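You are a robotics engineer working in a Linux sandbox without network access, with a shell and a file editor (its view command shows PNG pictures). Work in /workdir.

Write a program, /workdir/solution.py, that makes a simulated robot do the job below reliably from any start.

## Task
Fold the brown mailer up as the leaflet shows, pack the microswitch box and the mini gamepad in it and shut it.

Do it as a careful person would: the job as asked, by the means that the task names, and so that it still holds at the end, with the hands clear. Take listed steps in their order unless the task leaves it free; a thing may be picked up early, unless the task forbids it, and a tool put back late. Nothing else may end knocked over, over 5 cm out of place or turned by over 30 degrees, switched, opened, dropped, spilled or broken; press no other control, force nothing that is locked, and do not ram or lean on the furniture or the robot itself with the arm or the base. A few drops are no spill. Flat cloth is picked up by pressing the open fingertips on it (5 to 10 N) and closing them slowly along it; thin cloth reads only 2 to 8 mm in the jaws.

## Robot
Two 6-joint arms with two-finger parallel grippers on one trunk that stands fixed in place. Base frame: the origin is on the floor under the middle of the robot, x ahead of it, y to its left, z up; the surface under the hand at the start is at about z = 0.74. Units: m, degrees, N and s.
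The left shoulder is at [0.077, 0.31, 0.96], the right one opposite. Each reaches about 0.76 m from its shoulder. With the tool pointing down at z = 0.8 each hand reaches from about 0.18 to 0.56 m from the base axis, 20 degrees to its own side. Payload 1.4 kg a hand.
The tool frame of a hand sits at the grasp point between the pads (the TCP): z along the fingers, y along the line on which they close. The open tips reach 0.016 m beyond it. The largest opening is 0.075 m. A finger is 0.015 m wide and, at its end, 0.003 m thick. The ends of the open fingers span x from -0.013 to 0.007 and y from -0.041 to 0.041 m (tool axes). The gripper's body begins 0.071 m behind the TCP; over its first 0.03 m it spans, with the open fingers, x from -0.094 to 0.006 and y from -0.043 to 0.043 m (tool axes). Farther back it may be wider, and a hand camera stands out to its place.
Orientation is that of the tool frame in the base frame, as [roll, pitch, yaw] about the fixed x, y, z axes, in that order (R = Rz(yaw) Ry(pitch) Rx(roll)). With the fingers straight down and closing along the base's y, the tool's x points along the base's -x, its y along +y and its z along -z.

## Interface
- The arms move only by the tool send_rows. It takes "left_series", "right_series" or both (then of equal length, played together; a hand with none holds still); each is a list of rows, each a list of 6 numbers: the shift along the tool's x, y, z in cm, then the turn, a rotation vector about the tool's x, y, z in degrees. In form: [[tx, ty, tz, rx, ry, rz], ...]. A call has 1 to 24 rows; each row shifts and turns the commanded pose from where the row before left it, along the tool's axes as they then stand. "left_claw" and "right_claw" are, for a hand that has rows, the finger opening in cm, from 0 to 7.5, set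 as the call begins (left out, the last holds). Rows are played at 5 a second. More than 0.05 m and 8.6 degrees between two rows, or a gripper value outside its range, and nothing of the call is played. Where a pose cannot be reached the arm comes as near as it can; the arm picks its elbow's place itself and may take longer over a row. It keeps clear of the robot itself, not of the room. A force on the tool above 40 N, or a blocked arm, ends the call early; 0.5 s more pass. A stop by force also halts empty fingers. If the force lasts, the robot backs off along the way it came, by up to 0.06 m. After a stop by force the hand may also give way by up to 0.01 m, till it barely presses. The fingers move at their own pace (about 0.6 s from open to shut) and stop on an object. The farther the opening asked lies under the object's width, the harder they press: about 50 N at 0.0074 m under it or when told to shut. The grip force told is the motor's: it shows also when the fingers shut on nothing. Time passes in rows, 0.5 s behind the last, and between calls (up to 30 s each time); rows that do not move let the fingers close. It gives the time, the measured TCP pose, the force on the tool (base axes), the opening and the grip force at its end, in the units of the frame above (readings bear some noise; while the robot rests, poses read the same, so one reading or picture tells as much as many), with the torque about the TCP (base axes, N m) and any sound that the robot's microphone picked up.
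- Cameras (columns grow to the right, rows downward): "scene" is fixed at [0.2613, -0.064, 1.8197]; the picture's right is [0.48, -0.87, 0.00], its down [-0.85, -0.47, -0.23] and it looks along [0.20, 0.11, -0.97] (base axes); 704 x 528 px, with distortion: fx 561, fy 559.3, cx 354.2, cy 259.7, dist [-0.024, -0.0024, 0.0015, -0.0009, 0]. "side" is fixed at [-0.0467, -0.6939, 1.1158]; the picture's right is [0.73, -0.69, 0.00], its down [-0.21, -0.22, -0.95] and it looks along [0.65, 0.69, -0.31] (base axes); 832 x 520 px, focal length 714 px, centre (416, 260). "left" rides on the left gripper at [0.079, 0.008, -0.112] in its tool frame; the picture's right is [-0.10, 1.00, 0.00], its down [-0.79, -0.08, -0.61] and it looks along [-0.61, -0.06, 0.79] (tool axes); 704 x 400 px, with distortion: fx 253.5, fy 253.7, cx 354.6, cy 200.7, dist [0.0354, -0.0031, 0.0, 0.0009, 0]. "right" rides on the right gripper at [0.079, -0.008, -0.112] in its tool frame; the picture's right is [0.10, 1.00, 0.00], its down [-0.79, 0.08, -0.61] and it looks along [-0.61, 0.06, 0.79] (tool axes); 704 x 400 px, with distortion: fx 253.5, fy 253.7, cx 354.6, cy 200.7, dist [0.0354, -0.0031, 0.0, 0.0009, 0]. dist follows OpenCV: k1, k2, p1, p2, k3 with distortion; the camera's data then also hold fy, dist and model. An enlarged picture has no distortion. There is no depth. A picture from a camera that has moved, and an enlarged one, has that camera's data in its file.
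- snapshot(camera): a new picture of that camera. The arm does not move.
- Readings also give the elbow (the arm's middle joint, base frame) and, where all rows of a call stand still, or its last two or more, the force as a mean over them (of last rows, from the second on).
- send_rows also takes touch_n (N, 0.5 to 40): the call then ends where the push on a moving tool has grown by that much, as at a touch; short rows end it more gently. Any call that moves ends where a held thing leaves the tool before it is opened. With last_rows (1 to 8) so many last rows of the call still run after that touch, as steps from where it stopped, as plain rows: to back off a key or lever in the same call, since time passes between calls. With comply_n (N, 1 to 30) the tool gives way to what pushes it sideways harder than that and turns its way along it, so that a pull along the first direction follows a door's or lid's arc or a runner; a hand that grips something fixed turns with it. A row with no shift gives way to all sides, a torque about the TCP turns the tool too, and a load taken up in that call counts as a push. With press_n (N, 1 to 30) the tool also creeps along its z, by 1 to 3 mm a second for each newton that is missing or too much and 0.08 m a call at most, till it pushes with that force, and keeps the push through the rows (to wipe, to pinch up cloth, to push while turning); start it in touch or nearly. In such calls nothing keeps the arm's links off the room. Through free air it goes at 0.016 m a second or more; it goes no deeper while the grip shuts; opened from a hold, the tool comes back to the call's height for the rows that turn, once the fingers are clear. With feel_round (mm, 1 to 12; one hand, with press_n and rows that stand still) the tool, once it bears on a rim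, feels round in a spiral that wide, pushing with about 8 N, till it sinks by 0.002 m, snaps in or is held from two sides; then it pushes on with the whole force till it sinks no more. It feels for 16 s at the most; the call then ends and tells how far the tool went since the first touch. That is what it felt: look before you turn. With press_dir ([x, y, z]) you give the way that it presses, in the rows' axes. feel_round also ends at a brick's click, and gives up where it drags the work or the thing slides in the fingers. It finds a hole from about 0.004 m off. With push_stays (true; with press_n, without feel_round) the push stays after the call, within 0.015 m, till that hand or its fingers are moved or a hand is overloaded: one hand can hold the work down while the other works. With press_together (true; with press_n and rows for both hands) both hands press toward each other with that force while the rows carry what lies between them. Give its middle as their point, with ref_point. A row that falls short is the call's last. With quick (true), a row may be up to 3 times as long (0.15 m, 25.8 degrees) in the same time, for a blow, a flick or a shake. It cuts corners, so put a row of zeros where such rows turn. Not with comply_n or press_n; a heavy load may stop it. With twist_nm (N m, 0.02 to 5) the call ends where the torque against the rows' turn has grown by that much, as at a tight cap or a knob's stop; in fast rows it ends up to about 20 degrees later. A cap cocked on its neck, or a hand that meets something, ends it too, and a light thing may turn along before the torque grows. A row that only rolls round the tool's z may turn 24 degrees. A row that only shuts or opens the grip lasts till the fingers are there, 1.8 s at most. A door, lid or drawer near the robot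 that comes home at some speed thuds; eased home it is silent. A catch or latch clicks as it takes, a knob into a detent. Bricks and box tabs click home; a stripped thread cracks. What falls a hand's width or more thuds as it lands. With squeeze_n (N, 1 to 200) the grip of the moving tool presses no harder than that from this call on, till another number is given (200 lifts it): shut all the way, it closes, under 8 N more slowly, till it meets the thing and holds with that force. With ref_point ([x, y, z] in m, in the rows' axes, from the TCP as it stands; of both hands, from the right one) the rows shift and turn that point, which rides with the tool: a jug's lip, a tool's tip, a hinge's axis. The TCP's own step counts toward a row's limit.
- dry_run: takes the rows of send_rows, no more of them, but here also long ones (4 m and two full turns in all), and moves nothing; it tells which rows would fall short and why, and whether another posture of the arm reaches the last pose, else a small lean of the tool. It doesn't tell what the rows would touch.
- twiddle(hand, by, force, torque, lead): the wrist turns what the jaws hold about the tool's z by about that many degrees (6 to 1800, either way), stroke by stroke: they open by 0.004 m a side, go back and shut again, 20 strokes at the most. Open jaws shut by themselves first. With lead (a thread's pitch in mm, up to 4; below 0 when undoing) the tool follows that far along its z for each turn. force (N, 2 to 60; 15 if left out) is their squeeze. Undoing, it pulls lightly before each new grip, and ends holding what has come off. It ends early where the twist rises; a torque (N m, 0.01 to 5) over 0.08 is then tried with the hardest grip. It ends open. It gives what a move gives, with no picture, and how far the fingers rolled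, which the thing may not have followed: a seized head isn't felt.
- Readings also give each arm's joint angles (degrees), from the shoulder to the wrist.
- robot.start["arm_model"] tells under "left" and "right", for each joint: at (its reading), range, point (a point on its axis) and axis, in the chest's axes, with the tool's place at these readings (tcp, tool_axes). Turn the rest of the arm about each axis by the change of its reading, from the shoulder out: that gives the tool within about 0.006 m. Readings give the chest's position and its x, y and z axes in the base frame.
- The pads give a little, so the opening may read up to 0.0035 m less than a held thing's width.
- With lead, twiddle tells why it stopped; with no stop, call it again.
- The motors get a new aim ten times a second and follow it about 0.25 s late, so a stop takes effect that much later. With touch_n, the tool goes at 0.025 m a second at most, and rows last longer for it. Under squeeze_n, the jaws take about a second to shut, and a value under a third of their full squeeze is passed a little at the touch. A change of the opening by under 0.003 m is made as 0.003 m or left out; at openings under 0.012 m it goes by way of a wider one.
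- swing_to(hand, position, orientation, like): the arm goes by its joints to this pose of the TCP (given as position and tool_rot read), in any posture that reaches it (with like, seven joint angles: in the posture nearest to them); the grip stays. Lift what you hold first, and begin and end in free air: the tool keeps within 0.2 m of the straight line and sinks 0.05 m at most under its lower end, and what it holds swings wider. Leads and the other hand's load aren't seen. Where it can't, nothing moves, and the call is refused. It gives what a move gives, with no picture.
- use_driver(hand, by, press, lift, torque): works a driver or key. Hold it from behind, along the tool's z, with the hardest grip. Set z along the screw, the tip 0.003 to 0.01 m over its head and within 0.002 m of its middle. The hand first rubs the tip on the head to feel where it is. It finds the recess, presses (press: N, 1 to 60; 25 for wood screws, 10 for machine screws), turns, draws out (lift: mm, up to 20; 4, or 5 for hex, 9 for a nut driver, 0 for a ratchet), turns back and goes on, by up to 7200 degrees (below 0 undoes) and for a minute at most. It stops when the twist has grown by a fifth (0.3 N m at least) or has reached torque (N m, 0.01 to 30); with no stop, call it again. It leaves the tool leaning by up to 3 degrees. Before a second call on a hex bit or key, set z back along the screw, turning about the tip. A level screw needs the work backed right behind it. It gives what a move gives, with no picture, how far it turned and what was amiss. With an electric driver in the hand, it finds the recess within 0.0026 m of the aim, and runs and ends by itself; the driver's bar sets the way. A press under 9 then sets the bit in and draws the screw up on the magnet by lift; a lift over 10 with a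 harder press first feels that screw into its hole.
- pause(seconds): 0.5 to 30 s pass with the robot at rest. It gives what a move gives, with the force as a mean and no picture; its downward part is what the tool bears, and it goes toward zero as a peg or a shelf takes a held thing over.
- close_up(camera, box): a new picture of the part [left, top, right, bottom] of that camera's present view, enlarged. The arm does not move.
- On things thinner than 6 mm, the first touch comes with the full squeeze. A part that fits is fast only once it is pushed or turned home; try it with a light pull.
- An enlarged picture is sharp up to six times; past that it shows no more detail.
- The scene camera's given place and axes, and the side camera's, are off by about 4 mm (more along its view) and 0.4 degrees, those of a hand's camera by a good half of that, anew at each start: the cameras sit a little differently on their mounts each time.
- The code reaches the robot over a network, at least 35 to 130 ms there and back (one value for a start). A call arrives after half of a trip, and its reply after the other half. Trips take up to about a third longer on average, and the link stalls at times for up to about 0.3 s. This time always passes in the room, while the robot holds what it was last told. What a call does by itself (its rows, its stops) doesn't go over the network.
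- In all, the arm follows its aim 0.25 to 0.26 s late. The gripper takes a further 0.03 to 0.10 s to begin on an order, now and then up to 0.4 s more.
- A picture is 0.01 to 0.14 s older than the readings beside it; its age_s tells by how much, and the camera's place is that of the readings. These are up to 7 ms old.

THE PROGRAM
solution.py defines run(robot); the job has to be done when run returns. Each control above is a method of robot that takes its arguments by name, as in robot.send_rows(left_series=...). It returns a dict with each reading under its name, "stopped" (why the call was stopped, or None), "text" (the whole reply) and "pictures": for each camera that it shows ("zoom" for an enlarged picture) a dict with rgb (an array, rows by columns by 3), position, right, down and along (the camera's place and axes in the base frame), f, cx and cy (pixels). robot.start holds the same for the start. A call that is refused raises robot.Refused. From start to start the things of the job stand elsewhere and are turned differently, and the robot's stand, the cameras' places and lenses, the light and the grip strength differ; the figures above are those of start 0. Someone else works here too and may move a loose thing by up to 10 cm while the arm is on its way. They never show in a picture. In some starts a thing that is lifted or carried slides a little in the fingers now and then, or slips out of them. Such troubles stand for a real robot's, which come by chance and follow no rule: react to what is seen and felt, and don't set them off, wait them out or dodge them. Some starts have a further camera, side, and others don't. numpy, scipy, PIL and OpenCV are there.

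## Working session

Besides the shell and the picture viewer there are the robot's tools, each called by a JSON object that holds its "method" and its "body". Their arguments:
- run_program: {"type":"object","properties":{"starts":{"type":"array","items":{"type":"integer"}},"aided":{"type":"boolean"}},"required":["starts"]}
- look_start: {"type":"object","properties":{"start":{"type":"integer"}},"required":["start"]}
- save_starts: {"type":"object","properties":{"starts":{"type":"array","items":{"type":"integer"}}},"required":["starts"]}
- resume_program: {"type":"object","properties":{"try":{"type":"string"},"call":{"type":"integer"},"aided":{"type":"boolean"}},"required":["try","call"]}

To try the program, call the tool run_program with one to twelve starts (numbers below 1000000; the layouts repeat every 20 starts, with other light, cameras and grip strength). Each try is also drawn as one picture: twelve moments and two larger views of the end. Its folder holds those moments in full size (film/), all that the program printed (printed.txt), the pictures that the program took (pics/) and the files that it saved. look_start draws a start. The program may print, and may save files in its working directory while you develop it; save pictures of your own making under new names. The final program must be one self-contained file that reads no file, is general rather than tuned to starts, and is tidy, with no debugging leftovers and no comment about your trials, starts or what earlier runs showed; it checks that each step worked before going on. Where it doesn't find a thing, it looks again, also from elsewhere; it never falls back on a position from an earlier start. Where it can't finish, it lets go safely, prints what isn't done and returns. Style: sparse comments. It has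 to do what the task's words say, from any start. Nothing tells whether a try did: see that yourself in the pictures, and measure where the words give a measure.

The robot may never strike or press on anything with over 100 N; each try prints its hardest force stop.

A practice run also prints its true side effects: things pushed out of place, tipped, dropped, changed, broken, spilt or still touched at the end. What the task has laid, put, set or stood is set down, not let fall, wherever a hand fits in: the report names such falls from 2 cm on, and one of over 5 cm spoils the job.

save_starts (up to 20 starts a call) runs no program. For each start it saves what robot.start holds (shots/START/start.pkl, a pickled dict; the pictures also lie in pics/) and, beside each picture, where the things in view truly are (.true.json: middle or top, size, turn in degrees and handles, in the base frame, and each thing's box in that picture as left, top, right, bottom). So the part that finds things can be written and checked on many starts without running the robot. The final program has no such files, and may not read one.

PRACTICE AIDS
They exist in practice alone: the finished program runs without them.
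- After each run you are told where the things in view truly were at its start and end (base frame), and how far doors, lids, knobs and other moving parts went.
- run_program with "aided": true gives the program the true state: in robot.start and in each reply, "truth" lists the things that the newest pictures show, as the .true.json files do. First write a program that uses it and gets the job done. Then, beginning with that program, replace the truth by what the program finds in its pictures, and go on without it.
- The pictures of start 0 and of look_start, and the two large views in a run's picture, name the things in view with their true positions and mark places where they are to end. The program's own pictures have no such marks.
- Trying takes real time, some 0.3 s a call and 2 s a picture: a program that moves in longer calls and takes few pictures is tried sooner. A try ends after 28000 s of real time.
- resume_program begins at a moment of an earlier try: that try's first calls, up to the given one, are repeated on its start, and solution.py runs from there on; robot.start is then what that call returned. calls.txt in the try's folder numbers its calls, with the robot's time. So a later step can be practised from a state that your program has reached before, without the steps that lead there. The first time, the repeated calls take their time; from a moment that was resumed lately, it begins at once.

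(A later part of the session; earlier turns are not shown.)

```bash
cd /workdir; sed -n 400,790p prog/5_job.py
```

```text
            score, seen = spot_thing(rig.picture(hand), thing)
            log('   pick',height,'%.2f'%score,seen-pose)
            if score < (.25 if np.linalg.norm(seen[:2] - pose[:2]) < 10 else SURE):
                seen = self.find(thing)
            step = np.r_[seen[:2] - pose[:2], wrap(seen[2] - pose[2], 180)]
            pose[:] += step
            return np.abs(step).max() < 15

        for _ in range(4):
            grasp = max(GRASPS, key=ease)
            if still_there(110 if over(110, grasp).margin > 3 else 70) and still_there(45):
                break
        low = 4 + 30 * abs(grasp[2, 1]) + 6 * abs(grasp[2, 0])
        rig.move({hand: [over(35, grasp)] + [over(low, grasp)] * 2}, 12)
        rig.move({hand: [over(low - np.clip(rig.tip(hand)[2] - TABLE - low - 2, 0, 5), grasp)] * 2})
        if rig.tip(hand)[2] > TABLE + low + 7:
            raise Failed(f'the fingers came down on the {thing.name}')
        rig.grip(hand, 0, squeeze_n=20)
        rig.grip(hand, 0)
        self.load = Load(thing, hand, about_z(pose[2]) @ grasp, rig.tip(hand))
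        self.check_grip()
        return self.load

    def carrying(self):
        return self.load and abs(self.rig.width(self.load.hand) - self.load.thing.size[1]) < 6

    def check_grip(self):
        if not self.carrying():
            raise Failed(f'the {self.load.thing.name} is not in the hand')

    def set_down(self, spot):
        """Leave the load on the table, with the fingertips at `spot`."""
        rig, (_, hand, R, _) = self.rig, self.load
        here = rig.tip(hand)
        for point, step in ((here + [0, 0, 14], 8), ([*spot[:2], np.clip(here[2] + 14, TABLE, TABLE + 120)], 20),
                            (spot + [0, 0, 12], 20), (spot - [0, 0, 1], 6)):
            rig.move({hand: [rig.arms[hand].command(np.array(point), R)]}, step)
            self.check_grip()
        rig.grip(hand, 75, squeeze_n=200)
        self.load = None
        rig.move({hand: [rig.arms[hand].command(spot + [0, 0, 70], R)]})
        self.station([hand])

    def put_back(self):
        """Return the load to where it was taken from, or failing that lower it onto whatever lies below."""
        rig, hand = self.rig, self.load.hand
        try:
            rig.settle(hand)
            here = self.here(hand)
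            if abs(here.point[0]) < 200:
                self.fly(hand, *[here._replace(point=point) for point in
                                 ((*here.point[:2], 110), (SIDE[hand] * 224, -10, 175))], step=20)
            self.set_down(self.load.place)
        except Failed:
            rig.settle(hand)
            with suppress(Failed):
                here = self.here(hand)
                self.together({hand: [here._replace(point=(*here.point[:2], 4))]}, touch_n=10)

    def back_off(self):
        if self.carrying():
            self.put_back()
        self.load = None
        super().back_off()

    def put_aside(self, thing, clearance):
        """Move a thing that lies in the hands' way, or hardly within reach, to the nearest handy spot that is free."""
        rig, pose = self.rig, self.find(thing)
        hand = self.sides.setdefault(thing, 'left' if pose[1] > 0 else 'right')
        shoulder = rig.arms[hand].points[0, :2]
        if abs(pose[1]) < clearance or np.linalg.norm(pose[:2] - shoulder) > 495:
            plan = plan_points(0)[..., :2]
            distance = np.linalg.norm(plan - pose[:2], axis=2)
            free = bare_table([rig.picture(name) for name in ('scene', *HANDS)]) | (distance < 75)
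            room = cv2.distanceTransform(cv2.medianBlur(free.astype('u1'), 5), cv2.DIST_L2, 3) * CELL
            handy = (-SIDE[hand] * plan[..., 1] > 330) & (abs(np.linalg.norm(plan - shoulder, axis=2) - 350) < 110)
            spot = plan[handy][(distance + 10 * np.maximum(80 - room, 0))[handy].argmin()]
            self.set_down(np.array([*spot, self.pick(thing).place[2]]))
        self.cleared.add(thing)

    def turn_tray(self, yaw):
        if np.any(abs(self.pose - (405, 0, yaw)) > (18, 25, 7)):
            if not self.holder:
                self.held_by('left')
            self.slide((400, 0, yaw))
            self.bear_down(10)
            self.look()

    def pack(self, thing, floor):
        """Turn the tray toward the thing's side, and set the thing down in its middle on what lies `floor` high."""
        rig, hand = self.rig, self.sides[thing]
        s = SIDE[hand]
        self.turn_tray(SQUARE - s * 28)
        if self.holder:
            self.let_go()
        if self.in_tray(thing, floor, self.look()):
            return
        self.put_aside(thing, 0)
        _, _, R, place = self.pick(thing)
        spot = Touch((s * 4, 1, floor + place[2] - TABLE), tool(s * 90, 0, 4))
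        over = Touch((s * 4, -1, 72), spot.R)
        *lifts, first = [rig.arms[hand].command(place + [0, 0, z], R) for z in (175, 150, 120, 90, 60, 30)]
        rig.move({hand: [first]}, 10)
        self.check_grip()
        rig.move({hand: [next((lift for lift in lifts if lift.margin > 2), first)]}, 20)
        self.fly(hand, over.beside(s * 220, -8, 108))
        self.look()
        for way in ([over.beside(s * 120, -18, 103)], [over.beside(s * 30, -18, 38), over.beside(0, -1, 8)]):
            self.check_grip()
            self.fly(hand, *way)
        self.check_grip()
        self.go(hand, over, step=12, trim=.7)
        self.go(hand, spot.beside(0, 0, 14), step=10)
        self.go(hand, spot.beside(0, 0, 3), spot.pushing(0, 0, -2), step=5)
        self.go(hand, spot, spot, claw=thing.size[1] + 7)
        self.load = None
        self.go(hand, spot.beside(0, 0, 25), over.beside(0, -2, 13), step=12)
        views = [rig.picture(hand)]
        self.fly(hand, over.beside(s * 40, -18, 28), over.beside(s * 130, -28, 28))
        rig.grip(hand, 35, squeeze_n=200)
        self.rest(hand)
        self.in_tray(thing, floor, views + self.look())

    def in_tray(self, thing, floor, cams):
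        for cam in cams:
            score, pose = spot_thing(cam, thing, floor)
            x, y, _ = (placed(pose, ZERO) - placed(self.pose, ZERO)) @ about_z(self.pose[2])
            log('   packed?',cam.name,'%.2f %.0f %.0f'%(score,x,y))
            if score > .35 and abs(x) < 45 and abs(y) < 28:
                self.packed.add(thing)
        return thing in self.packed

    def fold_wing(self, hand):
        s, name = SIDE[hand], f'{hand} wing'
        table = ((0, -30, 60, 58), (45, -30, 60, 58), (90, -15, 40, 52), (125, 0, 20, 55), (160, 0, 20, 60))

        def touch(angle, share):
            heading, toward, lean = blend(table, angle)
            return contact(name, {'back': 90, name: angle}, (s * (WING_X + 36), 170),
                           tool(s * heading, s * toward, lean), 75 * share)

        self.fold_flap(hand, name, touch, 178, ((70, -30, 20), (35, 2, 5)), ((30, 0, 10), (60, -50, 10)), linger=.7)

    def lower_lid(self):
        """Lead the lid down by its tuck until the wings are inside; it springs back to a slope."""
        self.turn_tray(SQUARE)
        if self.holder:
            self.let_go()
            self.look('lid')
        start, R = self.angle('lid'), tool(90, 90, 25)

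        def held(lid, force=0, spot=(25, 236)):
            return Touch(on('tuck', {'back': 90, 'lid': lid}, spot), about_x(max(lid, 6)) @ R).pushing(0, 0, -force)

        def under_jaw(lid, width):
            Q = about_x(48) @ R
            return Touch(on('tuck', {'back': 90, 'lid': lid}, (25, 236), 0), Q, np.array([0, 0, -2]), jaw(Q, width, REAR))

        first = held(start)
        self.fly('right', first.beside(135, -30, 12), held(start, 0, (115, 250)), claw=36)
        self.fly('right', held(start, 0, (60, 250)), first, step=15)
        self.pinch('right')
        self.go('right', *[held(lid, 3) for lid in np.linspace(start, 48, 7)])
        for lid, width in ((50, 12), (54, 22), (60, 32)):
            self.go('right', *[under_jaw(lid, width)] * 2, step=12, claw=width)
        self.go('right', under_jaw(70, 32), under_jaw(82, 32))
        self.go('right', under_jaw(66, 32), under_jaw(50, 32), step=12)
        clear = under_jaw(50, 32).beside(*(-48 * under_jaw(50, 32).R[:, 2]))
        self.fly('right', clear, clear.beside(80, 0, 10), step=15)
        self.angles['lid'] = 46
        self.rest('right')
        self.look('lid', 'tuck')

    def backstop(self, force=0):
        return Touch(np.array([0, 56, 46]), about_x(-18) @ tool(-90, -90, 46)).pushing(0, -force, -.3 * force)

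    def against_backstop(self, touches, step=8, trim=0):
        """The right hand works on the tuck, touch by touch if trimmed, while the left holds against it."""
        for way in [[touch] for touch in touches] if trim else [touches]:
            self.together({'right': way, 'left': [self.backstop(max(0, .8 * touch.force[1])) for touch in way]}, step, trim)

    def set_backstop(self):
        stop = self.backstop()
        self.fly('left', stop.beside(-130, 10, 45), stop.beside(-20, 18, 15), stop.beside(0, 10, 0), claw=0)
        self.go('left', stop, step=5)

    def clear_backstop(self):
        stop = self.backstop()
        self.fly('left', stop.beside(0, 14, 0), stop.beside(-40, 18, 20), stop.beside(-140, 10, 45), step=20)
        self.rest('left')

    @staticmethod
    def tuck_face(lid, tuck, moment=0, reach=42):
        R = about_x(np.interp(lid + tuck, (90, 170), (20, 35))) @ tool(90, 90, 38)
        return contact('tuck', {'back': 90, 'lid': lid, 'tuck': tuck}, (-3, LID_END + reach), R, moment)

    @staticmethod
    def tuck_edge(lid, tuck, lean=0, force=0):
        point, R = on('tuck', {'back': 90, 'lid': lid, 'tuck': tuck}, (0, TUCK_END)), about_x(lean) @ tool(90, 90, 38)
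        return Touch(point, R, force * unit([0, BACK, 62] - point), jaw(R, 12.5, REAR, -9, -6))

    def bend_tuck(self):
        """Start the tuck's crease over the edge of the front wall."""
        face = self.tuck_face
        first = face(self.angle('lid') - 4, self.angle('tuck'))
        self.set_backstop()
        self.fly('right', first.beside(60, -20, 30), first.beside(0, 0, 8), claw=0)
        self.against_backstop([face(60, 0, 30), face(75, 0, 50), face(87, 3, 60)], 12)
        self.against_backstop([face(86, 20, 250), face(86, 40, 300), face(86, 50, 300)])
        self.against_backstop([face(80, 35), face(65, 28), face(52, 24)], 12)
        self.fly('right', face(52, 24).beside(0, -30, 8))
        self.leave_tuck(lid=54, tuck=22)

    def leave_tuck(self, **expected):
        self.rest('right')
        self.clear_backstop()
        self.angles.update(expected)
        self.look('lid', 'tuck')

    def crease_tuck(self):
        """Push the tuck's free edge toward the lid's hinge, which folds it without shutting the lid."""
        lid, tuck, edge = self.angle('lid'), self.angle('tuck'), self.tuck_edge
        first = edge(lid, tuck)
        self.set_backstop()
        self.fly('right', first.beside(60, -25, 20), first.beside(0, -15, 0), claw=0)
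        self.against_backstop([edge(np.interp(a, (tuck, 100), (lid, 47)), a, np.interp(a, (50, 120), (-3, 10)),
                                    np.interp(a - tuck, (0, 12, 25, 90), (1, 5, 7, 5)))
                               for a in (tuck + 2, 35, 46, 57, 68, 78, 88, 97, 106, 114) if a > tuck], trim=.6)
        self.bias.update(dict.fromkeys(HANDS, ZERO))
        self.against_backstop([edge(47, 95, 5, 1.5), edge(50, 62, 5)])
        self.fly('right', edge(50, 62, 5).beside(0, -14, 0), edge(50, 62, 5).beside(60, -25, 20))
        self.leave_tuck(lid=49, tuck=60)

    def shut(self):
        """With the jaws open, one fingertip keeps the tuck folded in while the other presses the lid down."""
        lid, tuck, width, R = self.angle('lid'), self.angle('tuck'), 41, about_x(20) @ tool(90, 90, 28)
        near, far = jaw(R, width, FRONT, 5), jaw(R, width, REAR, 5)

        def on_tuck(lid, angle, reach=32):
            angles = {'back': 90, 'lid': lid, 'tuck': angle}
            force = fold(angles)['tuck'][0][:, 2] * 2.2 * max(0, angle - tuck) / reach
            return Touch(on('tuck', angles, (0, LID_END + reach), 0), R, force, near)

        def on_both(lid, angle):
            Q, t = fold({'back': 90, 'lid': lid})['lid']
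            reaches = np.arange(20., 46)
            touches = [on_tuck(lid, angle, reach) for reach in reaches]
            touch = min(touches, key=lambda touch: abs((touch.point + R @ (far - near) - t) @ Q[:, 2]))
            return touch.pushing(*touch.force + Q[:, 2] * (lid - 48) / 8)

        def on_lid(lid, force):
            return Touch(on('lid', {'back': 90, 'lid': lid}, (0, 186), 0), R, np.array([0, 0, -force]), far)

        first = on_tuck(lid, tuck)
        self.set_backstop()
        self.fly('right', first.beside(80, -10, 45), first.beside(0, 0, 25), claw=width)
        self.go('right', first.beside(0, -3, 8), trim=.8)
        self.against_backstop([on_tuck(*state) for state in np.linspace((lid, tuck + 5), (52, 108), 4)]
                              + [on_both(*state) for state in ((54, 112), (58, 112), (62, 111), (66, 108), (70, 104))], trim=.6)
        self.bias.update(dict.fromkeys(HANDS, ZERO))
        self.together({'right': [on_lid(*row) for row in ((72, 3), (78, 3), (84, 4), (90, 6), (90, 12))],
                       'left': [self.backstop().beside(0, 6, 0)]}, 6)
        self.fly('right', on_lid(90, 0), on_lid(90, 0).beside(20, -10, 70), on_lid(90, 0).beside(140, -10, 90), step=15)
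        self.leave_tuck(lid=88, tuck=90)

    def press_lid(self):
        top = Touch((0, -34, 61), tool(90, 90, 22))
        self.fly('right', top.beside(70, 0, 70), top.beside(0, 0, 36), claw=0)
        self.go('right', top.pushing(0, 0, -3), top.pushing(0, 0, -13), step=5)
        self.rig.wait(4)
        self.fly('right', top, top.beside(0, 0, 40), top.beside(120, -10, 90), step=15)
        self.rest('right')
        self.angles.update(lid=91, tuck=89)
        self.look('lid')

    def lay_square(self):
        """Bring the flat blank square before the robot, on the table and just far enough off to get at its front edge."""
        def handy(pose, spare):
            way = FRONT_EDGE.beside(0, -2, 40), FRONT_EDGE.pushing(0, 0, -3), under_edge(6).beside(0, -8, 0)
            return pose[0] - spare > self.edge + 125 and self.rig.can(
                'right', *[self.command('right', touch, np.subtract(pose, (spare, 0, 0))) for touch in way])

        def square():
            return np.all(abs(self.pose - (x + 5, 0, SQUARE)) < (15, 20, 6)) and handy(self.pose, 2)

        if self.angle('base') < 14:
            self.rig.grip('right', 30)
            x = next((x for x in range(326, 460, 3) if handy((x, 0, SQUARE), 6)), 460)
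            self.insist(square, self.drag, (x, 0, SQUARE), tries=6)

    def prepare(self):
        if self.pose is None:
            self.survey()
        self.look()
        self.edge = table_edge([self.rig.picture(name) for name in ('scene', *HANDS)], self.pose)
        for thing in (SWITCH, PAD):
            self.insist(lambda: thing in self.cleared, self.put_aside, thing, 305)

    def raise_walls(self):
        if self.angle('front') < 40:
            self.bring('base', 18, self.tip_base, cycle((7, 6, 9, 8, 5, 10)), tries=6)
            self.bring('base', 75, self.crease_back)
            self.bring('front', 40, self.stand_walls, also=('base', 'back'))
        if self.angle('back') < 45:
            raise Failed('the back wall did not rise')
        self.held_by('left')
        self.slide((420, 0, SQUARE))
        self.bear_down(13)
        self.look('back')

    def fold_ears(self):
        for hand in HANDS[::-1]:
            self.bring(f'{hand} back ear', 80, self.fold_back_ear, hand)
            self.bring(f'{hand} front ear', 80, self.fold_front_ear, hand)

    def roll_side(self, hand):
        if self.angle(f'{OTHER[hand]} outer') > 78:
            self.held_by(OTHER[hand])
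        else:
            self.insist(lambda: self.holder == OTHER[hand], self.pinch_ears, OTHER[hand], hinges=('front', 'back'))
        self.roll(hand)
        self.seat(hand)

    def roll_sides(self):
        for hand in HANDS[::-1]:
            self.bring(f'{hand} outer', 78, self.roll_side, hand)
        self.angles.update(front=89.5, back=89.5)
        for hand in HANDS:
            self.insist(lambda: self.angle(f'{hand} top') > 85, self.press_top, hand)

    def pack_both(self):
        for thing, floor in ((SWITCH, 3), (PAD, 20)):
            self.insist(lambda: thing in self.packed, self.pack, thing, floor, tries=4)

    def fold_wings(self):
        self.turn_tray(SQUARE)
        for hand in HANDS[::-1]:
            self.bring(f'{hand} wing', 84, self.fold_wing, hand)

    def tuck_in(self):
        if self.angle('lid') < 72:
            if self.angle('tuck') < 12:
                self.bend_tuck()
            self.crease_tuck()
            if self.angle('tuck') > 42:
                self.shut()
        if self.angle('lid') >= 72:
            self.press_lid()

    def close(self):
        self.bring('lid', 28, self.lower_lid)
        self.bring('lid', 85, self.tuck_in, also=('tuck',), tries=4)
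        self.station(HANDS)

    def carry_out(self, stage):
        """Do a stage; after a mishap, go once more through what is left of it."""
        try:
            stage(self)
        except Failed:
            if self.pose is not None:
                self.recover()
            stage(self)

    def give_up(self):
        if self.pose is not None:
            with suppress(Failed):
                self.back_off()
        if self.holder:
            with suppress(Failed):
                self.let_go()


STAGES = {'finding the things': Job.prepare, 'raising the front and back walls': Job.raise_walls,
          'folding in the ears': Job.fold_ears, 'rolling the side walls': Job.roll_sides, 'packing': Job.pack_both,
          'folding the wings': Job.fold_wings, 'shutting the lid': Job.close}


def run(robot):
    job = Job(robot)
    for k, stage in enumerate(STAGES.values()):
        try:
            job.carry_out(stage)
        except Failed as reason:
            job.give_up()
            print(f'Stopped, as {reason}. Not done: {", ".join(list(STAGES)[k:])}.')
            return
    print('The mailer is folded, packed and shut.')
```

```bash
cd /workdir; cat prog/3_vision.py; cat prog/aided.py prog/dev.py
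```

```text
Thing = namedtuple('Thing', 'name size')
SWITCH, PAD = Thing('microswitch box', (84, 52, 17)), Thing('mini gamepad', (110, 48, 17))


def overhead(cam, image, height):
    points = plan_points(height)
    return sample(image, cam.project(points)) * cam.sees(points)


def match(layers):
    """The pose at which each layer's outlines stand out best from a band around them in its map, and the score."""
    corners = np.concatenate([outline for _, outlines in layers for outline in outlines])
    radius = np.linalg.norm(corners, axis=1).max() / CELL
    half, band = int(1.2 * radius) + 2, np.ones((2 * int(radius / 9) + 3,) * 2, 'u1')

    def best(yaw):
        response = 1
        for plan, outlines in layers:
            mask = np.zeros((2 * half + 1,) * 2, 'u1')
            for outline in outlines:
                cells = outline @ about_z(yaw)[:2, :2].T / CELL + half
                cv2.fillPoly(mask, [np.round(cells[:, ::-1] * 16).astype('i4')], 1, shift=4)
            around = cv2.dilate(mask, band) - mask
            kernel = mask / mask.sum() - around / around.sum()
            response = response * cv2.filter2D(plan, -1, kernel.astype('f4'), borderType=cv2.BORDER_CONSTANT).clip(0)
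        i, j = np.unravel_index(response.argmax(), response.shape)
        return response[i, j] ** (1 / len(layers)), PLAN_X[i], PLAN_Y[j], yaw

    rough = max(best(yaw) for yaw in range(-180, 180, 12))
    score, *pose = max(best(rough[3] + step) for step in np.arange(-7.5, 8, 1.5))
    return score, np.array(pose)


def spot_blank(cam):
    return match([(overhead(cam, cam.card, 3), [panel.outline for panel in PANELS.values()])])


def spot_thing(cam, thing, floor=0):
    top = floor + thing.size[2]
    if thing is PAD:
        footprint = np.minimum(overhead(cam, cam.yellow, floor), overhead(cam, cam.yellow, top))
        return match([(footprint, [np.array(mirrored([(41, -24), (55, 0), (41, 24)]))]),
                      (overhead(cam, -cam.yellow, top), [np.array(arc(-34, 0, 11, range(30, 360, 60)))])])
    stripe, label = ([np.array(mirrored([(42, a), (42, b)]))] for a, b in ((7, 26), (-26, 7)))
    return match([(overhead(cam, cam.blue, top), stripe), (overhead(cam, ramp(cam.light, -.2, .4), top), label)])


def bare_table(cams):
    """A map of where any of these pictures shows bare table."""
    return np.max([overhead(cam, (1 - cam.dark) * (1 - cam.blue) * ramp(cam.brown, .09, .05), 0) for cam in cams], 0) > .5


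def table_edge(cams, pose):
    beside = (overhead(cams[0], silhouette(cams[0], pose, {}), 0) == 0) & (abs(PLAN_Y) < 480)
    share = (bare_table(cams) & beside).sum(1) / beside.sum(1)
    return PLAN_X[(share < .45) & (PLAN_X < 350)].max(initial=PLAN_X[0])


def rim_points(gap=4):
    """Points along both edges of every panel's rim, the outward direction there, and the panel's number."""
    rows = []
    for number, panel in enumerate(PANELS.values()):
        corners = panel.outline[::1 if cv2.contourArea(panel.outline, True) > 0 else -1].astype(float)
        for a, b in zip(corners, np.roll(corners, -1, 0)):
            n, (u, v) = int(np.linalg.norm(b - a) / gap), unit(b - a)
            rows += [(*(a + (k + .5) / n * (b - a)), z, v, -u, 0, number) for k in range(n) for z in (0, 3)]
    rows = np.array(rows)
    return rows[:, :3], rows[:, 3:6], rows[:, 6].astype(int)


def panel_masks():
    masks = np.zeros((len(PANELS), 1100, 1100), 'u1')
    for mask, panel in zip(masks, PANELS.values()):
        cv2.fillPoly(mask, [np.round(2 * panel.outline + 550).astype('i4')], 1)
    return masks > 0


RIM, OUTWARD, OWNER = rim_points()
MASKS = panel_masks()


def panel_frames(pose, angles):
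    frames = fold(angles)
    turns, shifts = (np.array(part) for part in zip(*(frames[name] for name in PANELS)))
    return about_z(pose[2]) @ turns, placed(pose, shifts)


def folded(frames, flat, owner):
    return np.einsum('nij,nj->ni', frames[0][owner], flat) + frames[1][owner]


def cast(eye, points, frames):
    """For rays from the eye through these points: whether card lies before the point, and whether behind it."""
    before, behind = np.zeros((2, len(points)), bool)
    for mask, R, t in zip(MASKS, *frames):
        start, ray = (eye - t) @ R, (points - eye) @ R
        for face in (0, 3):
            u = (face - start[2]) / (ray[:, 2] + 1e-9)
            column, row = np.clip(2 * (start[:2] + u[:, None] * ray[:, :2]) + 550.5, 0, 1099).astype(int).T
            hit = mask[row, column] & (u > 0)
            before, behind = before | hit & (u < 1), behind | hit & (u > 1)
    return before, behind


class Edges:
    """The rim points that one picture should show, and the evidence for an edge at each step across them."""
    REACH = 30

    def __init__(self, cam, pose, angles):
        frames = panel_frames(pose, angles)
        points = folded(frames, RIM + .8 * OUTWARD + (RIM - 1.5) * [0, 0, .2], OWNER)
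        hidden, backed = cast(cam.position, points, frames)
        self.cam, self.index = cam, np.flatnonzero(cam.sees(points) & ~hidden)
        flat, out, self.owner = RIM[self.index], OUTWARD[self.index], OWNER[self.index]
        self.uv, along, outward = (cam.project(folded(frames, flat + step, self.owner))
                                   for step in (0, np.cross([0, 0, 1], out), out + (flat - 1.5) * [0, 0, .2]))
        scale = np.maximum(cam.focal[0] / cam.depth(points[self.index]), .8)[:, None]
        normal = unit(along - self.uv) @ [[0, -1], [1, 0]]
        normal *= np.sign(np.sum((outward - self.uv) * normal, 1))[:, None]
        self.across = normal / scale
        self.weight = np.minimum(np.linalg.norm(along - self.uv, axis=1) / scale[:, 0], 1) * cam.trust
        line = self.uv[:, None] + np.arange(-self.REACH - 3, self.REACH + 4)[:, None] * (normal * scale)[:, None]
        self.edge, self.misfit = self.evidence(line, backed[self.index, None])

    def evidence(self, line, backed):
        if not len(line):
            return np.zeros((2, 0, 2 * self.REACH + 1), 'f4')
        card, dark, light = (sample(image, line) for image in (self.cam.card, self.cam.dark, self.cam.light))
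        dark = np.maximum(dark, ((line < 1) | (line > self.cam.size - 2)).any(2))

        def at(image, k):
            return image[:, 3 + k:image.shape[1] - 3 + k]

        inside, clear = at(card, -3), 1 - np.maximum(at(dark, 3), at(dark, -3))
        outline = np.maximum(at(card, -1) - at(card, 1) + inside - at(card, 3), 0) / 2
        step = abs(at(light, 1) - at(light, -1))
        shade = np.maximum(inside, at(card, 3) * backed) * step / (step + .12)
        edge = clear * np.where(backed, .7 * shade, .75 * outline + .35 * shade)
        misfit = .4 * (1 - inside - at(dark, -3)) + .15 * ~backed * at(card, 3)
        return edge.astype('f4'), misfit.astype('f4')

    def shifts(self, cam, pose, angles):
        uv = cam.project(folded(panel_frames(pose, angles), RIM[self.index], self.owner))
        return np.sum((uv - self.uv) * self.across, 1)

    def scores(self, shifts, blur, weight=1):
        """The total evidence for each row of shifts."""
        if not len(self.index):
            return np.zeros(len(shifts))
        size = 2 * int(blur) + 1
        peaks = cv2.GaussianBlur(cv2.dilate(self.edge, np.ones((1, size))), (2 * size + 1, 1), blur * .7)
        table = (peaks - .7 * peaks.mean(1, keepdims=True) - self.misfit) * (self.weight * weight)[:, None]
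        steps = np.clip(shifts + self.REACH + .5, 0, 2 * self.REACH).astype(int)
        return table[np.arange(len(table)), steps].sum(1)

    def nearest(self, width):
        """The offset of the edge near each point, and how sure it is."""
        offsets = np.arange(-self.REACH, self.REACH + 1)
        votes = self.edge ** 3 * np.exp(-.5 * (offsets / width) ** 2)
        total = votes.sum(1) + 1e-6
        return votes @ offsets / total, self.weight * total / (total + .15)


class Fit:
    """The mailer's pose and some of its hinge angles, fitted to the edges in several pictures."""

    def __init__(self, cams, pose, angles, spreads):
        """`spreads` names the hinges to fit, and tells how far each is likely to be from its angle in `angles`."""
        self.cams, self.angles, self.hinges = cams, angles, list(spreads)
        self.spread = np.array([12, 12, 6, *spreads.values()])
        self.state = self.expected = np.array([*pose, *(angles.get(name, 0) for name in spreads)], float)
        unsure = {None: False}
        for name, panel in PANELS.items():
            unsure[name] = name in spreads or unsure[panel.parent]
        self.steady = np.array([.15 if unsure[name] else 1 for name in PANELS])

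    def model(self, state):
        return state[:3], {**self.angles, **dict(zip(self.hinges, state[3:]))}

    def edges(self, state):
        """Each picture's edges, and their shift for a unit change of each value."""
        for cam in self.cams:
            edges = Edges(cam, *self.model(state))
            yield edges, np.array([edges.shifts(cam, *self.model(state + step)) for step in np.eye(len(state))])

    def search(self, starts, steps, blur, weights=np.ones(len(PANELS))):
        """Go to the best of these small steps away from any of the starts."""
        found = []
        for start in starts:
            score = sum(edges.scores(steps @ slopes, blur * edges.cam.slack, weights[edges.owner])
                        for edges, slopes in self.edges(start))
            score = score - 2 * np.log1p(((start + steps - self.expected) / self.spread) ** 2).sum(1)
            found.append((score.max(), *(start + steps[score.argmax()])))
        self.state = np.array(max(found)[1:])

    def place(self, reach, weights=np.ones(len(PANELS)), offsets=(ZERO,), count=13):
        grid = np.stack(np.meshgrid(*[np.linspace(-reach, reach, count)] * 3), -1).reshape(-1, 3) * [1, 1, .45]
        axes = np.eye(len(self.state))[:3]
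        self.search(self.state + offsets @ axes, grid @ axes, max(1, 1.7 * reach / count), weights)

    def swing(self, reach):
        for k, axis in enumerate(np.eye(len(self.state))[3:], 3):
            offsets = [offset for offset in range(-reach, reach + 1, 14)
                       if offset == 0 or -15 < self.state[k] + offset < 130 and abs(offset) < 6 * self.spread[k]]
            self.search(self.state + np.outer(offsets, axis), np.outer(np.arange(-7, 7.1, .5), axis), 1.3)

    def polish(self, width):
        """One joint step for all values, in which each picture's camera may be a little off."""
        n = len(self.state)
        pull = 1 / (self.spread ** 2 + (self.expected - self.state) ** 2)
        matrix, vector, errors = np.diag(pull + .02), pull * (self.expected - self.state), []
        for edges, slopes in self.edges(self.state):
            cam, model = edges.cam, self.model(self.state)
            loose = np.repeat([.6, .2 if cam.name in HANDS else .04], 3) * cam.slack ** 1.5
            J = np.vstack([slopes, [edges.shifts(cam.nudged(step), *model) for step in np.diag(loose)]])
            offset, weight = edges.nearest(width * (1 + cam.slack) / 2)
            H, g = (J * weight / 6) @ J.T, (J * weight / 6) @ offset - np.r_[np.zeros(n), cam.strayed]
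            inverse = np.linalg.inv(H[n:, n:] + np.eye(6))
            matrix += H[:n, :n] - H[:n, n:] @ inverse @ H[n:, :n]
            vector += g[:n] - H[:n, n:] @ inverse @ g[n:]
            errors.append((cam, loose, inverse, H[n:, :n], g[n:]))
        step = np.linalg.solve(matrix, vector)
        self.state, self.cams = self.state + step, []
        for cam, loose, inverse, H, g in errors:
            error = inverse @ (g - H @ step)
            self.cams.append(cam.nudged(error * loose))
            self.cams[-1].strayed = cam.strayed + error

    def solve(self, offsets=(ZERO,)):
        """How well the best fit lies on the edges, its pose and its angles."""
        self.place(22, self.steady if len(offsets) == 1 else self.steady ** .3, offsets, 13 if len(offsets) == 1 else 9)
        self.place(7, self.steady)
        self.swing(98)
        self.place(7)
        self.swing(0)
        for width in (3, 2.5, 2, 1.5, 1.5):
            self.polish(width)
        views = [Edges(cam, *self.model(self.state)) for cam in self.cams]
        score = sum(edges.scores(np.zeros((1, len(edges.index))), 1.5)[0] for edges in views)
        return score / (sum(edges.weight.sum() for edges in views) + 60), *self.model(self.state)


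def measure(cams, pose, angles, spreads, loaded):
    """Fit the mailer near `pose`, and if that fits badly, much farther around. `loaded` hands bend under their load."""
    for cam in cams:
        cam.slack, cam.trust = (3, .3) if cam.name in loaded else (1.7, .7) if cam.name in HANDS else (1, 1)
        cam.strayed = np.zeros(6)
    best = Fit(cams, pose, angles, spreads).solve()
    if best[0] < .22 and not loaded:
        around = [(x, y, yaw) for x in range(-132, 133, 44) for y in range(-132, 133, 44) for yaw in (-20, 0, 20)
                  if np.hypot(x, y) < 145]
        best = max(best, Fit(cams, pose, angles, spreads).solve(around), key=lambda fit: fit[0])
    return best


def silhouette(cam, pose, angles):
    mask, frames = np.zeros(cam.size[::-1], 'u1'), fold(angles)
    for name, panel in PANELS.items():
        R, t = frames[name]
        rim = np.linspace(panel.outline, np.roll(panel.outline, -1, 0), 4, False, axis=1).reshape(-1, 2)
        for z in (0, 1.5, 3):
            points = placed(pose, np.c_[rim, np.full(len(rim), z)] @ R.T + t)
            points = points[cam.depth(points) > 20]
            if len(points) > 2:
                cv2.fillPoly(mask, [(cam.project(points) * 16).astype('i4')], 1, shift=4)
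    return mask


def flat_outline(cam, pose):
    """Points on the flat blank's outline: place, pixel and outward direction in the picture."""
    mask = silhouette(cam, pose, {}).astype('f4')
    flat, out = RIM[::2] + [0, 0, 1.5], OUTWARD[::2]

    def pixel(points):
        return cam.project(placed(pose, points))

    uv = pixel(flat)
    normal = unit(pixel(flat + np.cross([0, 0, .5], out)) - uv) @ [[0, -1], [1, 0]]
    normal *= np.sign(np.sum((pixel(flat + .5 * out) - uv) * normal, 1))[:, None]
    flat = flat + [0, 0, 1.5] * np.sign(np.sum((pixel(flat + [0, 0, 1]) - uv) * normal, 1))[:, None]
    uv, points = pixel(flat), placed(pose, flat)
    ok = cam.sees(points) & (sample(mask, uv[:, None] + np.array([[2.5], [4], [6]]) * normal[:, None]).max(1) < .3)
    return points[ok], uv[ok], normal[ok]


def brown_step(cam, uv, normal, reach):
    """How far along each normal the card gives way to a bright background, and where it does."""
    s = np.arange(-reach - 3, reach + 3.1, .5)
    line = uv[:, None] + s[:, None] * normal[:, None]
    c, dark = sample(cam.brown, line), sample(cam.dark, line)
    g = (c[:, :-12] + c[:, 2:-10] + c[:, 4:-8] - c[:, 8:-4] - c[:, 10:-2] - c[:, 12:]) / 3
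    g = g * (dark[:, 12:] < .5) * (c[:, :-12] > .08)
    k = np.clip((g * (1 - .3 * (s[6:-6] / reach) ** 2)).argmax(1), 1, g.shape[1] - 2)
    a, b, d = (g[np.arange(len(k)), k + i] for i in (-1, 0, 1))
    return s[6:-6][k] + .5 * np.clip(.5 * (a - d) / np.minimum(a - 2 * b + d, -1e-6), -1, 1), b > .06


def resect(cam, pose):
    """The camera's pose as the flat blank's outline tells it, or None."""
    x = np.zeros(6)
    for reach in (25, 20, 14, 10, 6, 4, 3, 3):
        points, uv, normal = flat_outline(cam.nudged(x), pose)
        if len(uv) < 100:
            return None
        step, ok = brown_step(cam, uv, normal, reach)
        if ok.sum() < 60:
            return None

        def miss(x):
            across = np.sum((cam.nudged(x).project(points) - uv) * normal, 1) - step
            return np.r_[across[ok], x / np.repeat([10, 4], 3) * reach * .3]

        fit = least_squares(miss, x, loss='cauchy', f_scale=reach * .15)
        x = fit.x
    return cam.nudged(x) if ok.sum() > 100 and np.median(abs(fit.fun)) < .6 else None


def calibrate(rig, views, pose):
    """Fit the errors of both arms and the scene camera to views of the flat blank; returns the blank's pose."""
    Q, origin = about_z(pose[2]), placed(pose, ZERO)
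    seen = [(view, (cam.position - origin) @ Q, Q.T @ cam.axes)
            for view, cam in ((view, resect(rig.corrected(view), pose)) for view in views) if cam]
    spreads = {'left': Arm.SPREAD, 'right': Arm.SPREAD, 'scene': np.repeat([4, .4], 3)}

    def parts(u):
        shift, *errors = np.split(u, [3, 21, 39])
        return pose + shift * [10, 10, 1], {name: e * spread for e, (name, spread) in zip(errors, spreads.items())}

    def miss(u):
        at, errors = parts(u)
        Q, out = about_z(at[2]), []
        for view, p, R in seen:
            cam = rig.corrected(view, errors[view.name])
            shift, spin = cam.position - placed(at, p), turn_of(cam.axes @ (Q @ R).T)
            if view.name in HANDS:
                out += [shift / .7, spin / .14]
            else:
                out += [(shift - np.cross(np.radians(spin), Q @ p)) / [.5, .5, 3], spin / [.5, .5, .1]]
        return np.concatenate(out + [u[3:]] + [rig.arms[h].home_miss(errors[h]) / 2 for h in HANDS])

    while True:
        names = [view.name for view, _, _ in seen]
        if 'scene' not in names or min(map(names.count, HANDS)) < 3:
            raise Failed('the cameras did not see the blank well enough')
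        fit = least_squares(miss, np.zeros(45), loss='soft_l1', f_scale=2)
        misses = np.linalg.norm(fit.fun[:6 * len(seen)].reshape(-1, 6), axis=1)
        if misses.max() < 6.5:
            break
        del seen[misses.argmax()]
    pose, errors = parts(fit.x)
    log('calib',len(seen),len(views),pose,misses)
    rig.scene_error = errors['scene']
    for hand in HANDS:
        rig.arms[hand].error = errors[hand]
    return pose
ab=lambda n:abbr(n)
_measure=measure
def measure(cams,pose,angles,spreads,loaded):
    self=sys._getframe(1).f_locals['self']; spy=self.rig.robot; q,p,a=_measure(cams,pose,angles,spreads,loaded); tag=sys._getframe(2).f_code.co_name
    record(self,cams,tag,hinges=[h for h,v in spreads.items() if v>5],spreads=spreads,loaded=loaded,white=self.rig.table_colours,got=(q,p,a))
    t=''
    if spy.T:
        if not hasattr(self,'shift'): self.shift=p-spy.pose(); log('shift',self.shift)
        e=p-spy.pose()-self.shift; ta=spy.angles(); bad=np.any(abs(e)>(5,5,2.5)) or any(abs(a[h]-ta.get(h,0))>(2 if h=='back' else 5 if h in('lid','base','front') else 9) for h in spreads)
        t='e(%d %d %d) '%tuple(np.round(e))+' '.join('%s/%.0f'%(ab(h),ta.get(h,0)) for h in spreads)
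    log('VIS!' if t and bad else '  see',spy.n,tag,'(%d %d %d)'%tuple(np.round(p)),*['%s=%.0f'%(ab(h),a[h]) for h in spreads],'q%.2f'%q,t)
    return q,p,a
_insist=Hands.insist
def insist(self,done,step,*a,**k):
    n=self.rig.robot.n; count=[0]
    def counted(*a): count[0]+=1; return step(*a)
    _insist(self,done,counted,*a,**k)
    if count[0]: save(self,step.__name__+('' if count[0]==1 else '*%d'%count[0]))
    if step.__name__==UNTIL and count[0]: raise KeyboardInterrupt
Hands.insist=insist
def steps(job): return [(f.__name__,lambda f=f:job.carry_out(f)) for f in STAGES.values()]
def run(robot):
    job=begin(robot)
    S=steps(job)
    try:
        for k in range(getattr(job,'k',0),len(S)):
            job.k=k; S[k][1](); job.k=k+1; save(job,S[k][0].upper())
            if k==0: log('edge',job.edge,1e3*job.rig.robot.T['mailer leaflet']['centre'][0]-592 if 'mailer leaflet' in job.rig.robot.T else '')
            if S[k][0]==UNTIL: break
    except KeyboardInterrupt: pass
    except Exception: log('ERR',repr(sys.exc_info()[1]),[(f.name,f.lineno) for f in traceback.extract_tb(sys.exc_info()[2])][1:])
    log('end',job.rig.robot.show(True))
import pickle,base64,traceback,sys
np.set_printoptions(precision=1, suppress=True, linewidth=200)
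LOG=open('log.txt','w')
def log(*a): print(*a,file=LOG,flush=True)
def short(n):
    n=n[13:].replace('lid wing','wing').replace('wall top','top').replace(' wall','').replace(' flap','')
    return n
def abbr(n): return ''.join(w[0] for w in n.split()).upper() if ' ' in n else n
class Spy:
    def __init__(s,robot,n): s.r=robot; s.start=robot.start; s.n=n; s.Refused=robot.Refused; s.T={}; s.said={}; s.note(robot.start)
    def note(s,r):
        s.fresh={t['name']:t for t in r.get('truth',[])}; s.T.update(s.fresh)
        x=[l for l in r['text'].split('\n') if not l.startswith(('t:','left_','right_','chest','left joints allow','right joints allow','stops so far'))]
        if not r.get('pictures') and x: log('   >>',' / '.join(x)[:300])
    def __getattr__(s,k):
        def call(**a):
            r=getattr(s.r,k)(**a); s.n+=1
            if k!='dry_run': s.note(r)
            return r
        return call
    def angles(s):
        a={short(n):t['now'] for n,t in s.T.items() if 'now' in t}; m=s.T.get('brown mailer')
        if m and m['tilt']>2 and a.get('front',0)<60: a['base']=m['tilt']; a['back']=a.get('back',0)-m['tilt']
        else: a['base']=0
        return a
    def pose(s):
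        m=s.T['brown mailer']; yaw=m['yaw']; c=1e3*np.array(m['centre'][:2])
        if m['tilt']>2:
            b=s.T['brown mailer back wall']; yaw=bearing(b['axis']) if 'brown mailer back wall' in s.fresh else yaw
            return np.array([*(c-polar(yaw+90)*51.5*(1-np.cos(np.radians(m['tilt'])))),yaw])
        P=[(t['pivot'],PANELS[short(n)].pivot) for n,t in s.fresh.items() if 'now' in t and PANELS[short(n)].parent in('base',None)]
        if len(P)>=3:
            a=np.array([complex(*p[0][:2]) for p in P]); b=np.array([complex(*p[1][:2]) for p in P]); y=np.degrees(np.angle(np.sum((a-a.mean())*np.conj(b-b.mean()))))
            yaw=np.clip(y,yaw-.5,yaw+.5)
        return np.array([*c,yaw])
    def show(s,full=False):
        if 'brown mailer' not in s.T: return ''
        a={k:round(v) for k,v in s.angles().items()}; d={k:v for k,v in a.items() if abs(v-s.said.get(k,0))>=2 or full and v}; s.said.update(d); p=s.pose()
        t=' |%.0f %.0f %.0f'%tuple(p) if full or np.abs(p-s.said.get('p',0)).max()>2.5 else ''
        if t: s.said['p']=p
        return ' '.join('%s=%d'%(abbr(k),v) for k,v in sorted(d.items()))+t
def save(job,tag):
    rig=job.rig
    st=dict(T=rig.robot.T,n=rig.robot.n,aim={h:tuple(a) for h,a in rig.aim.items()},err={h:rig.arms[h].error for h in HANDS},scene_error=rig.scene_error,scene=dict(rig.scene.__dict__,rgb=0),white=rig.table_colours,
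            job={k:(tuple(v) if isinstance(v,Touch) else {tuple(t):h for t,h in v.items()} if k=='sides' else {tuple(t) for t in v} if k in('cleared','packed') else v) for k,v in job.__dict__.items() if k!='rig'})
    pickle.dump(st,open(f'ck_{rig.robot.n}.pkl','wb')); log('==',rig.robot.n,tag,'t%.0f'%rig.last['t'],rig.robot.show())
def begin(robot):
    st=pickle.loads(base64.b64decode(STATE)) if STATE else None
    spy=Spy(robot,st['n'] if st else 0)
    if st: spy.start=dict(spy.start,pictures={'scene':dict(rgb=np.zeros((4,4,3),'u1'),position=ZERO,right=ZERO,down=ZERO,along=ZERO,f=1,cx=0,cy=0)})
    job=Job(spy); rig=job.rig
    if st:
        spy.T={**st['T'],**spy.T}; rig.aim={h:Command(*a) if len(a)==4 else Command(*a[:2],rig.reading(h).roll,a[2]) for h,a in st['aim'].items()}; rig.scene_error=st['scene_error']; job.__dict__.update(st['job']); rig.scene.__dict__.update(st['scene']); rig.table_colours=st['white']
        if job.hold: job.hold=Touch(*job.hold)
        for h in HANDS: rig.arms[h].error=st['err'][h]
        if job.holder and len(job.anchor)==2: job.attach(job.holder,job.hold.R)
    return job
_together=Hands.together
def together(self,ways,*a,**k):
    _together(self,ways,*a,**k); f=sys._getframe(1)
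    while f.f_code.co_name in('go','fly','against_backstop','bear_down'): f=f.f_back
    out=[]
    for h,w in ways.items():
        e=w[-1].point-self.tip(h,w[-1].at)
        out.append('%s(%d %d %d)e(%d %d %d)F(%d %d %d)w%.0f'%(h[0],*np.round(w[-1].point),*np.round(e),*np.round(-about_z(self.pose[2]).T@self.rig.last[h+'_ft_force']),self.rig.width(h)))
    log(' ',f.f_code.co_name,*out,self.rig.robot.show())
Hands.together=together
def record(job,cams,tag,**more):
    spy=job.rig.robot; D=[dict(c.__dict__,brown=0,light=0,yellow=0,blue=0,card=0,dark=0,rgb=cv2.imencode('.jpg',c.rgb,[1,97])[1]) for c in cams]
    pickle.dump(dict(cams=D,tag=tag,prior=(job.pose,dict(job.angles)),true=(spy.pose() if spy.T else None,spy.angles()),T=spy.T,shift=getattr(job,'shift',0),holder=job.holder,**more),open(f'look_{spy.n:03d}.pkl','wb'))
def see(job,cam='side',p=(0,0,60),size=400):
    c=job.side; u=c.project(placed(job.pose,p)); h=np.array([1.6,1])*size*c.focal[0]/c.depth(placed(job.pose,p))/3.2
    job.rig.robot.close_up(camera='side',box=[int(v) for v in (*np.maximum(u-h,0),*np.minimum(u+h,c.size))])
```

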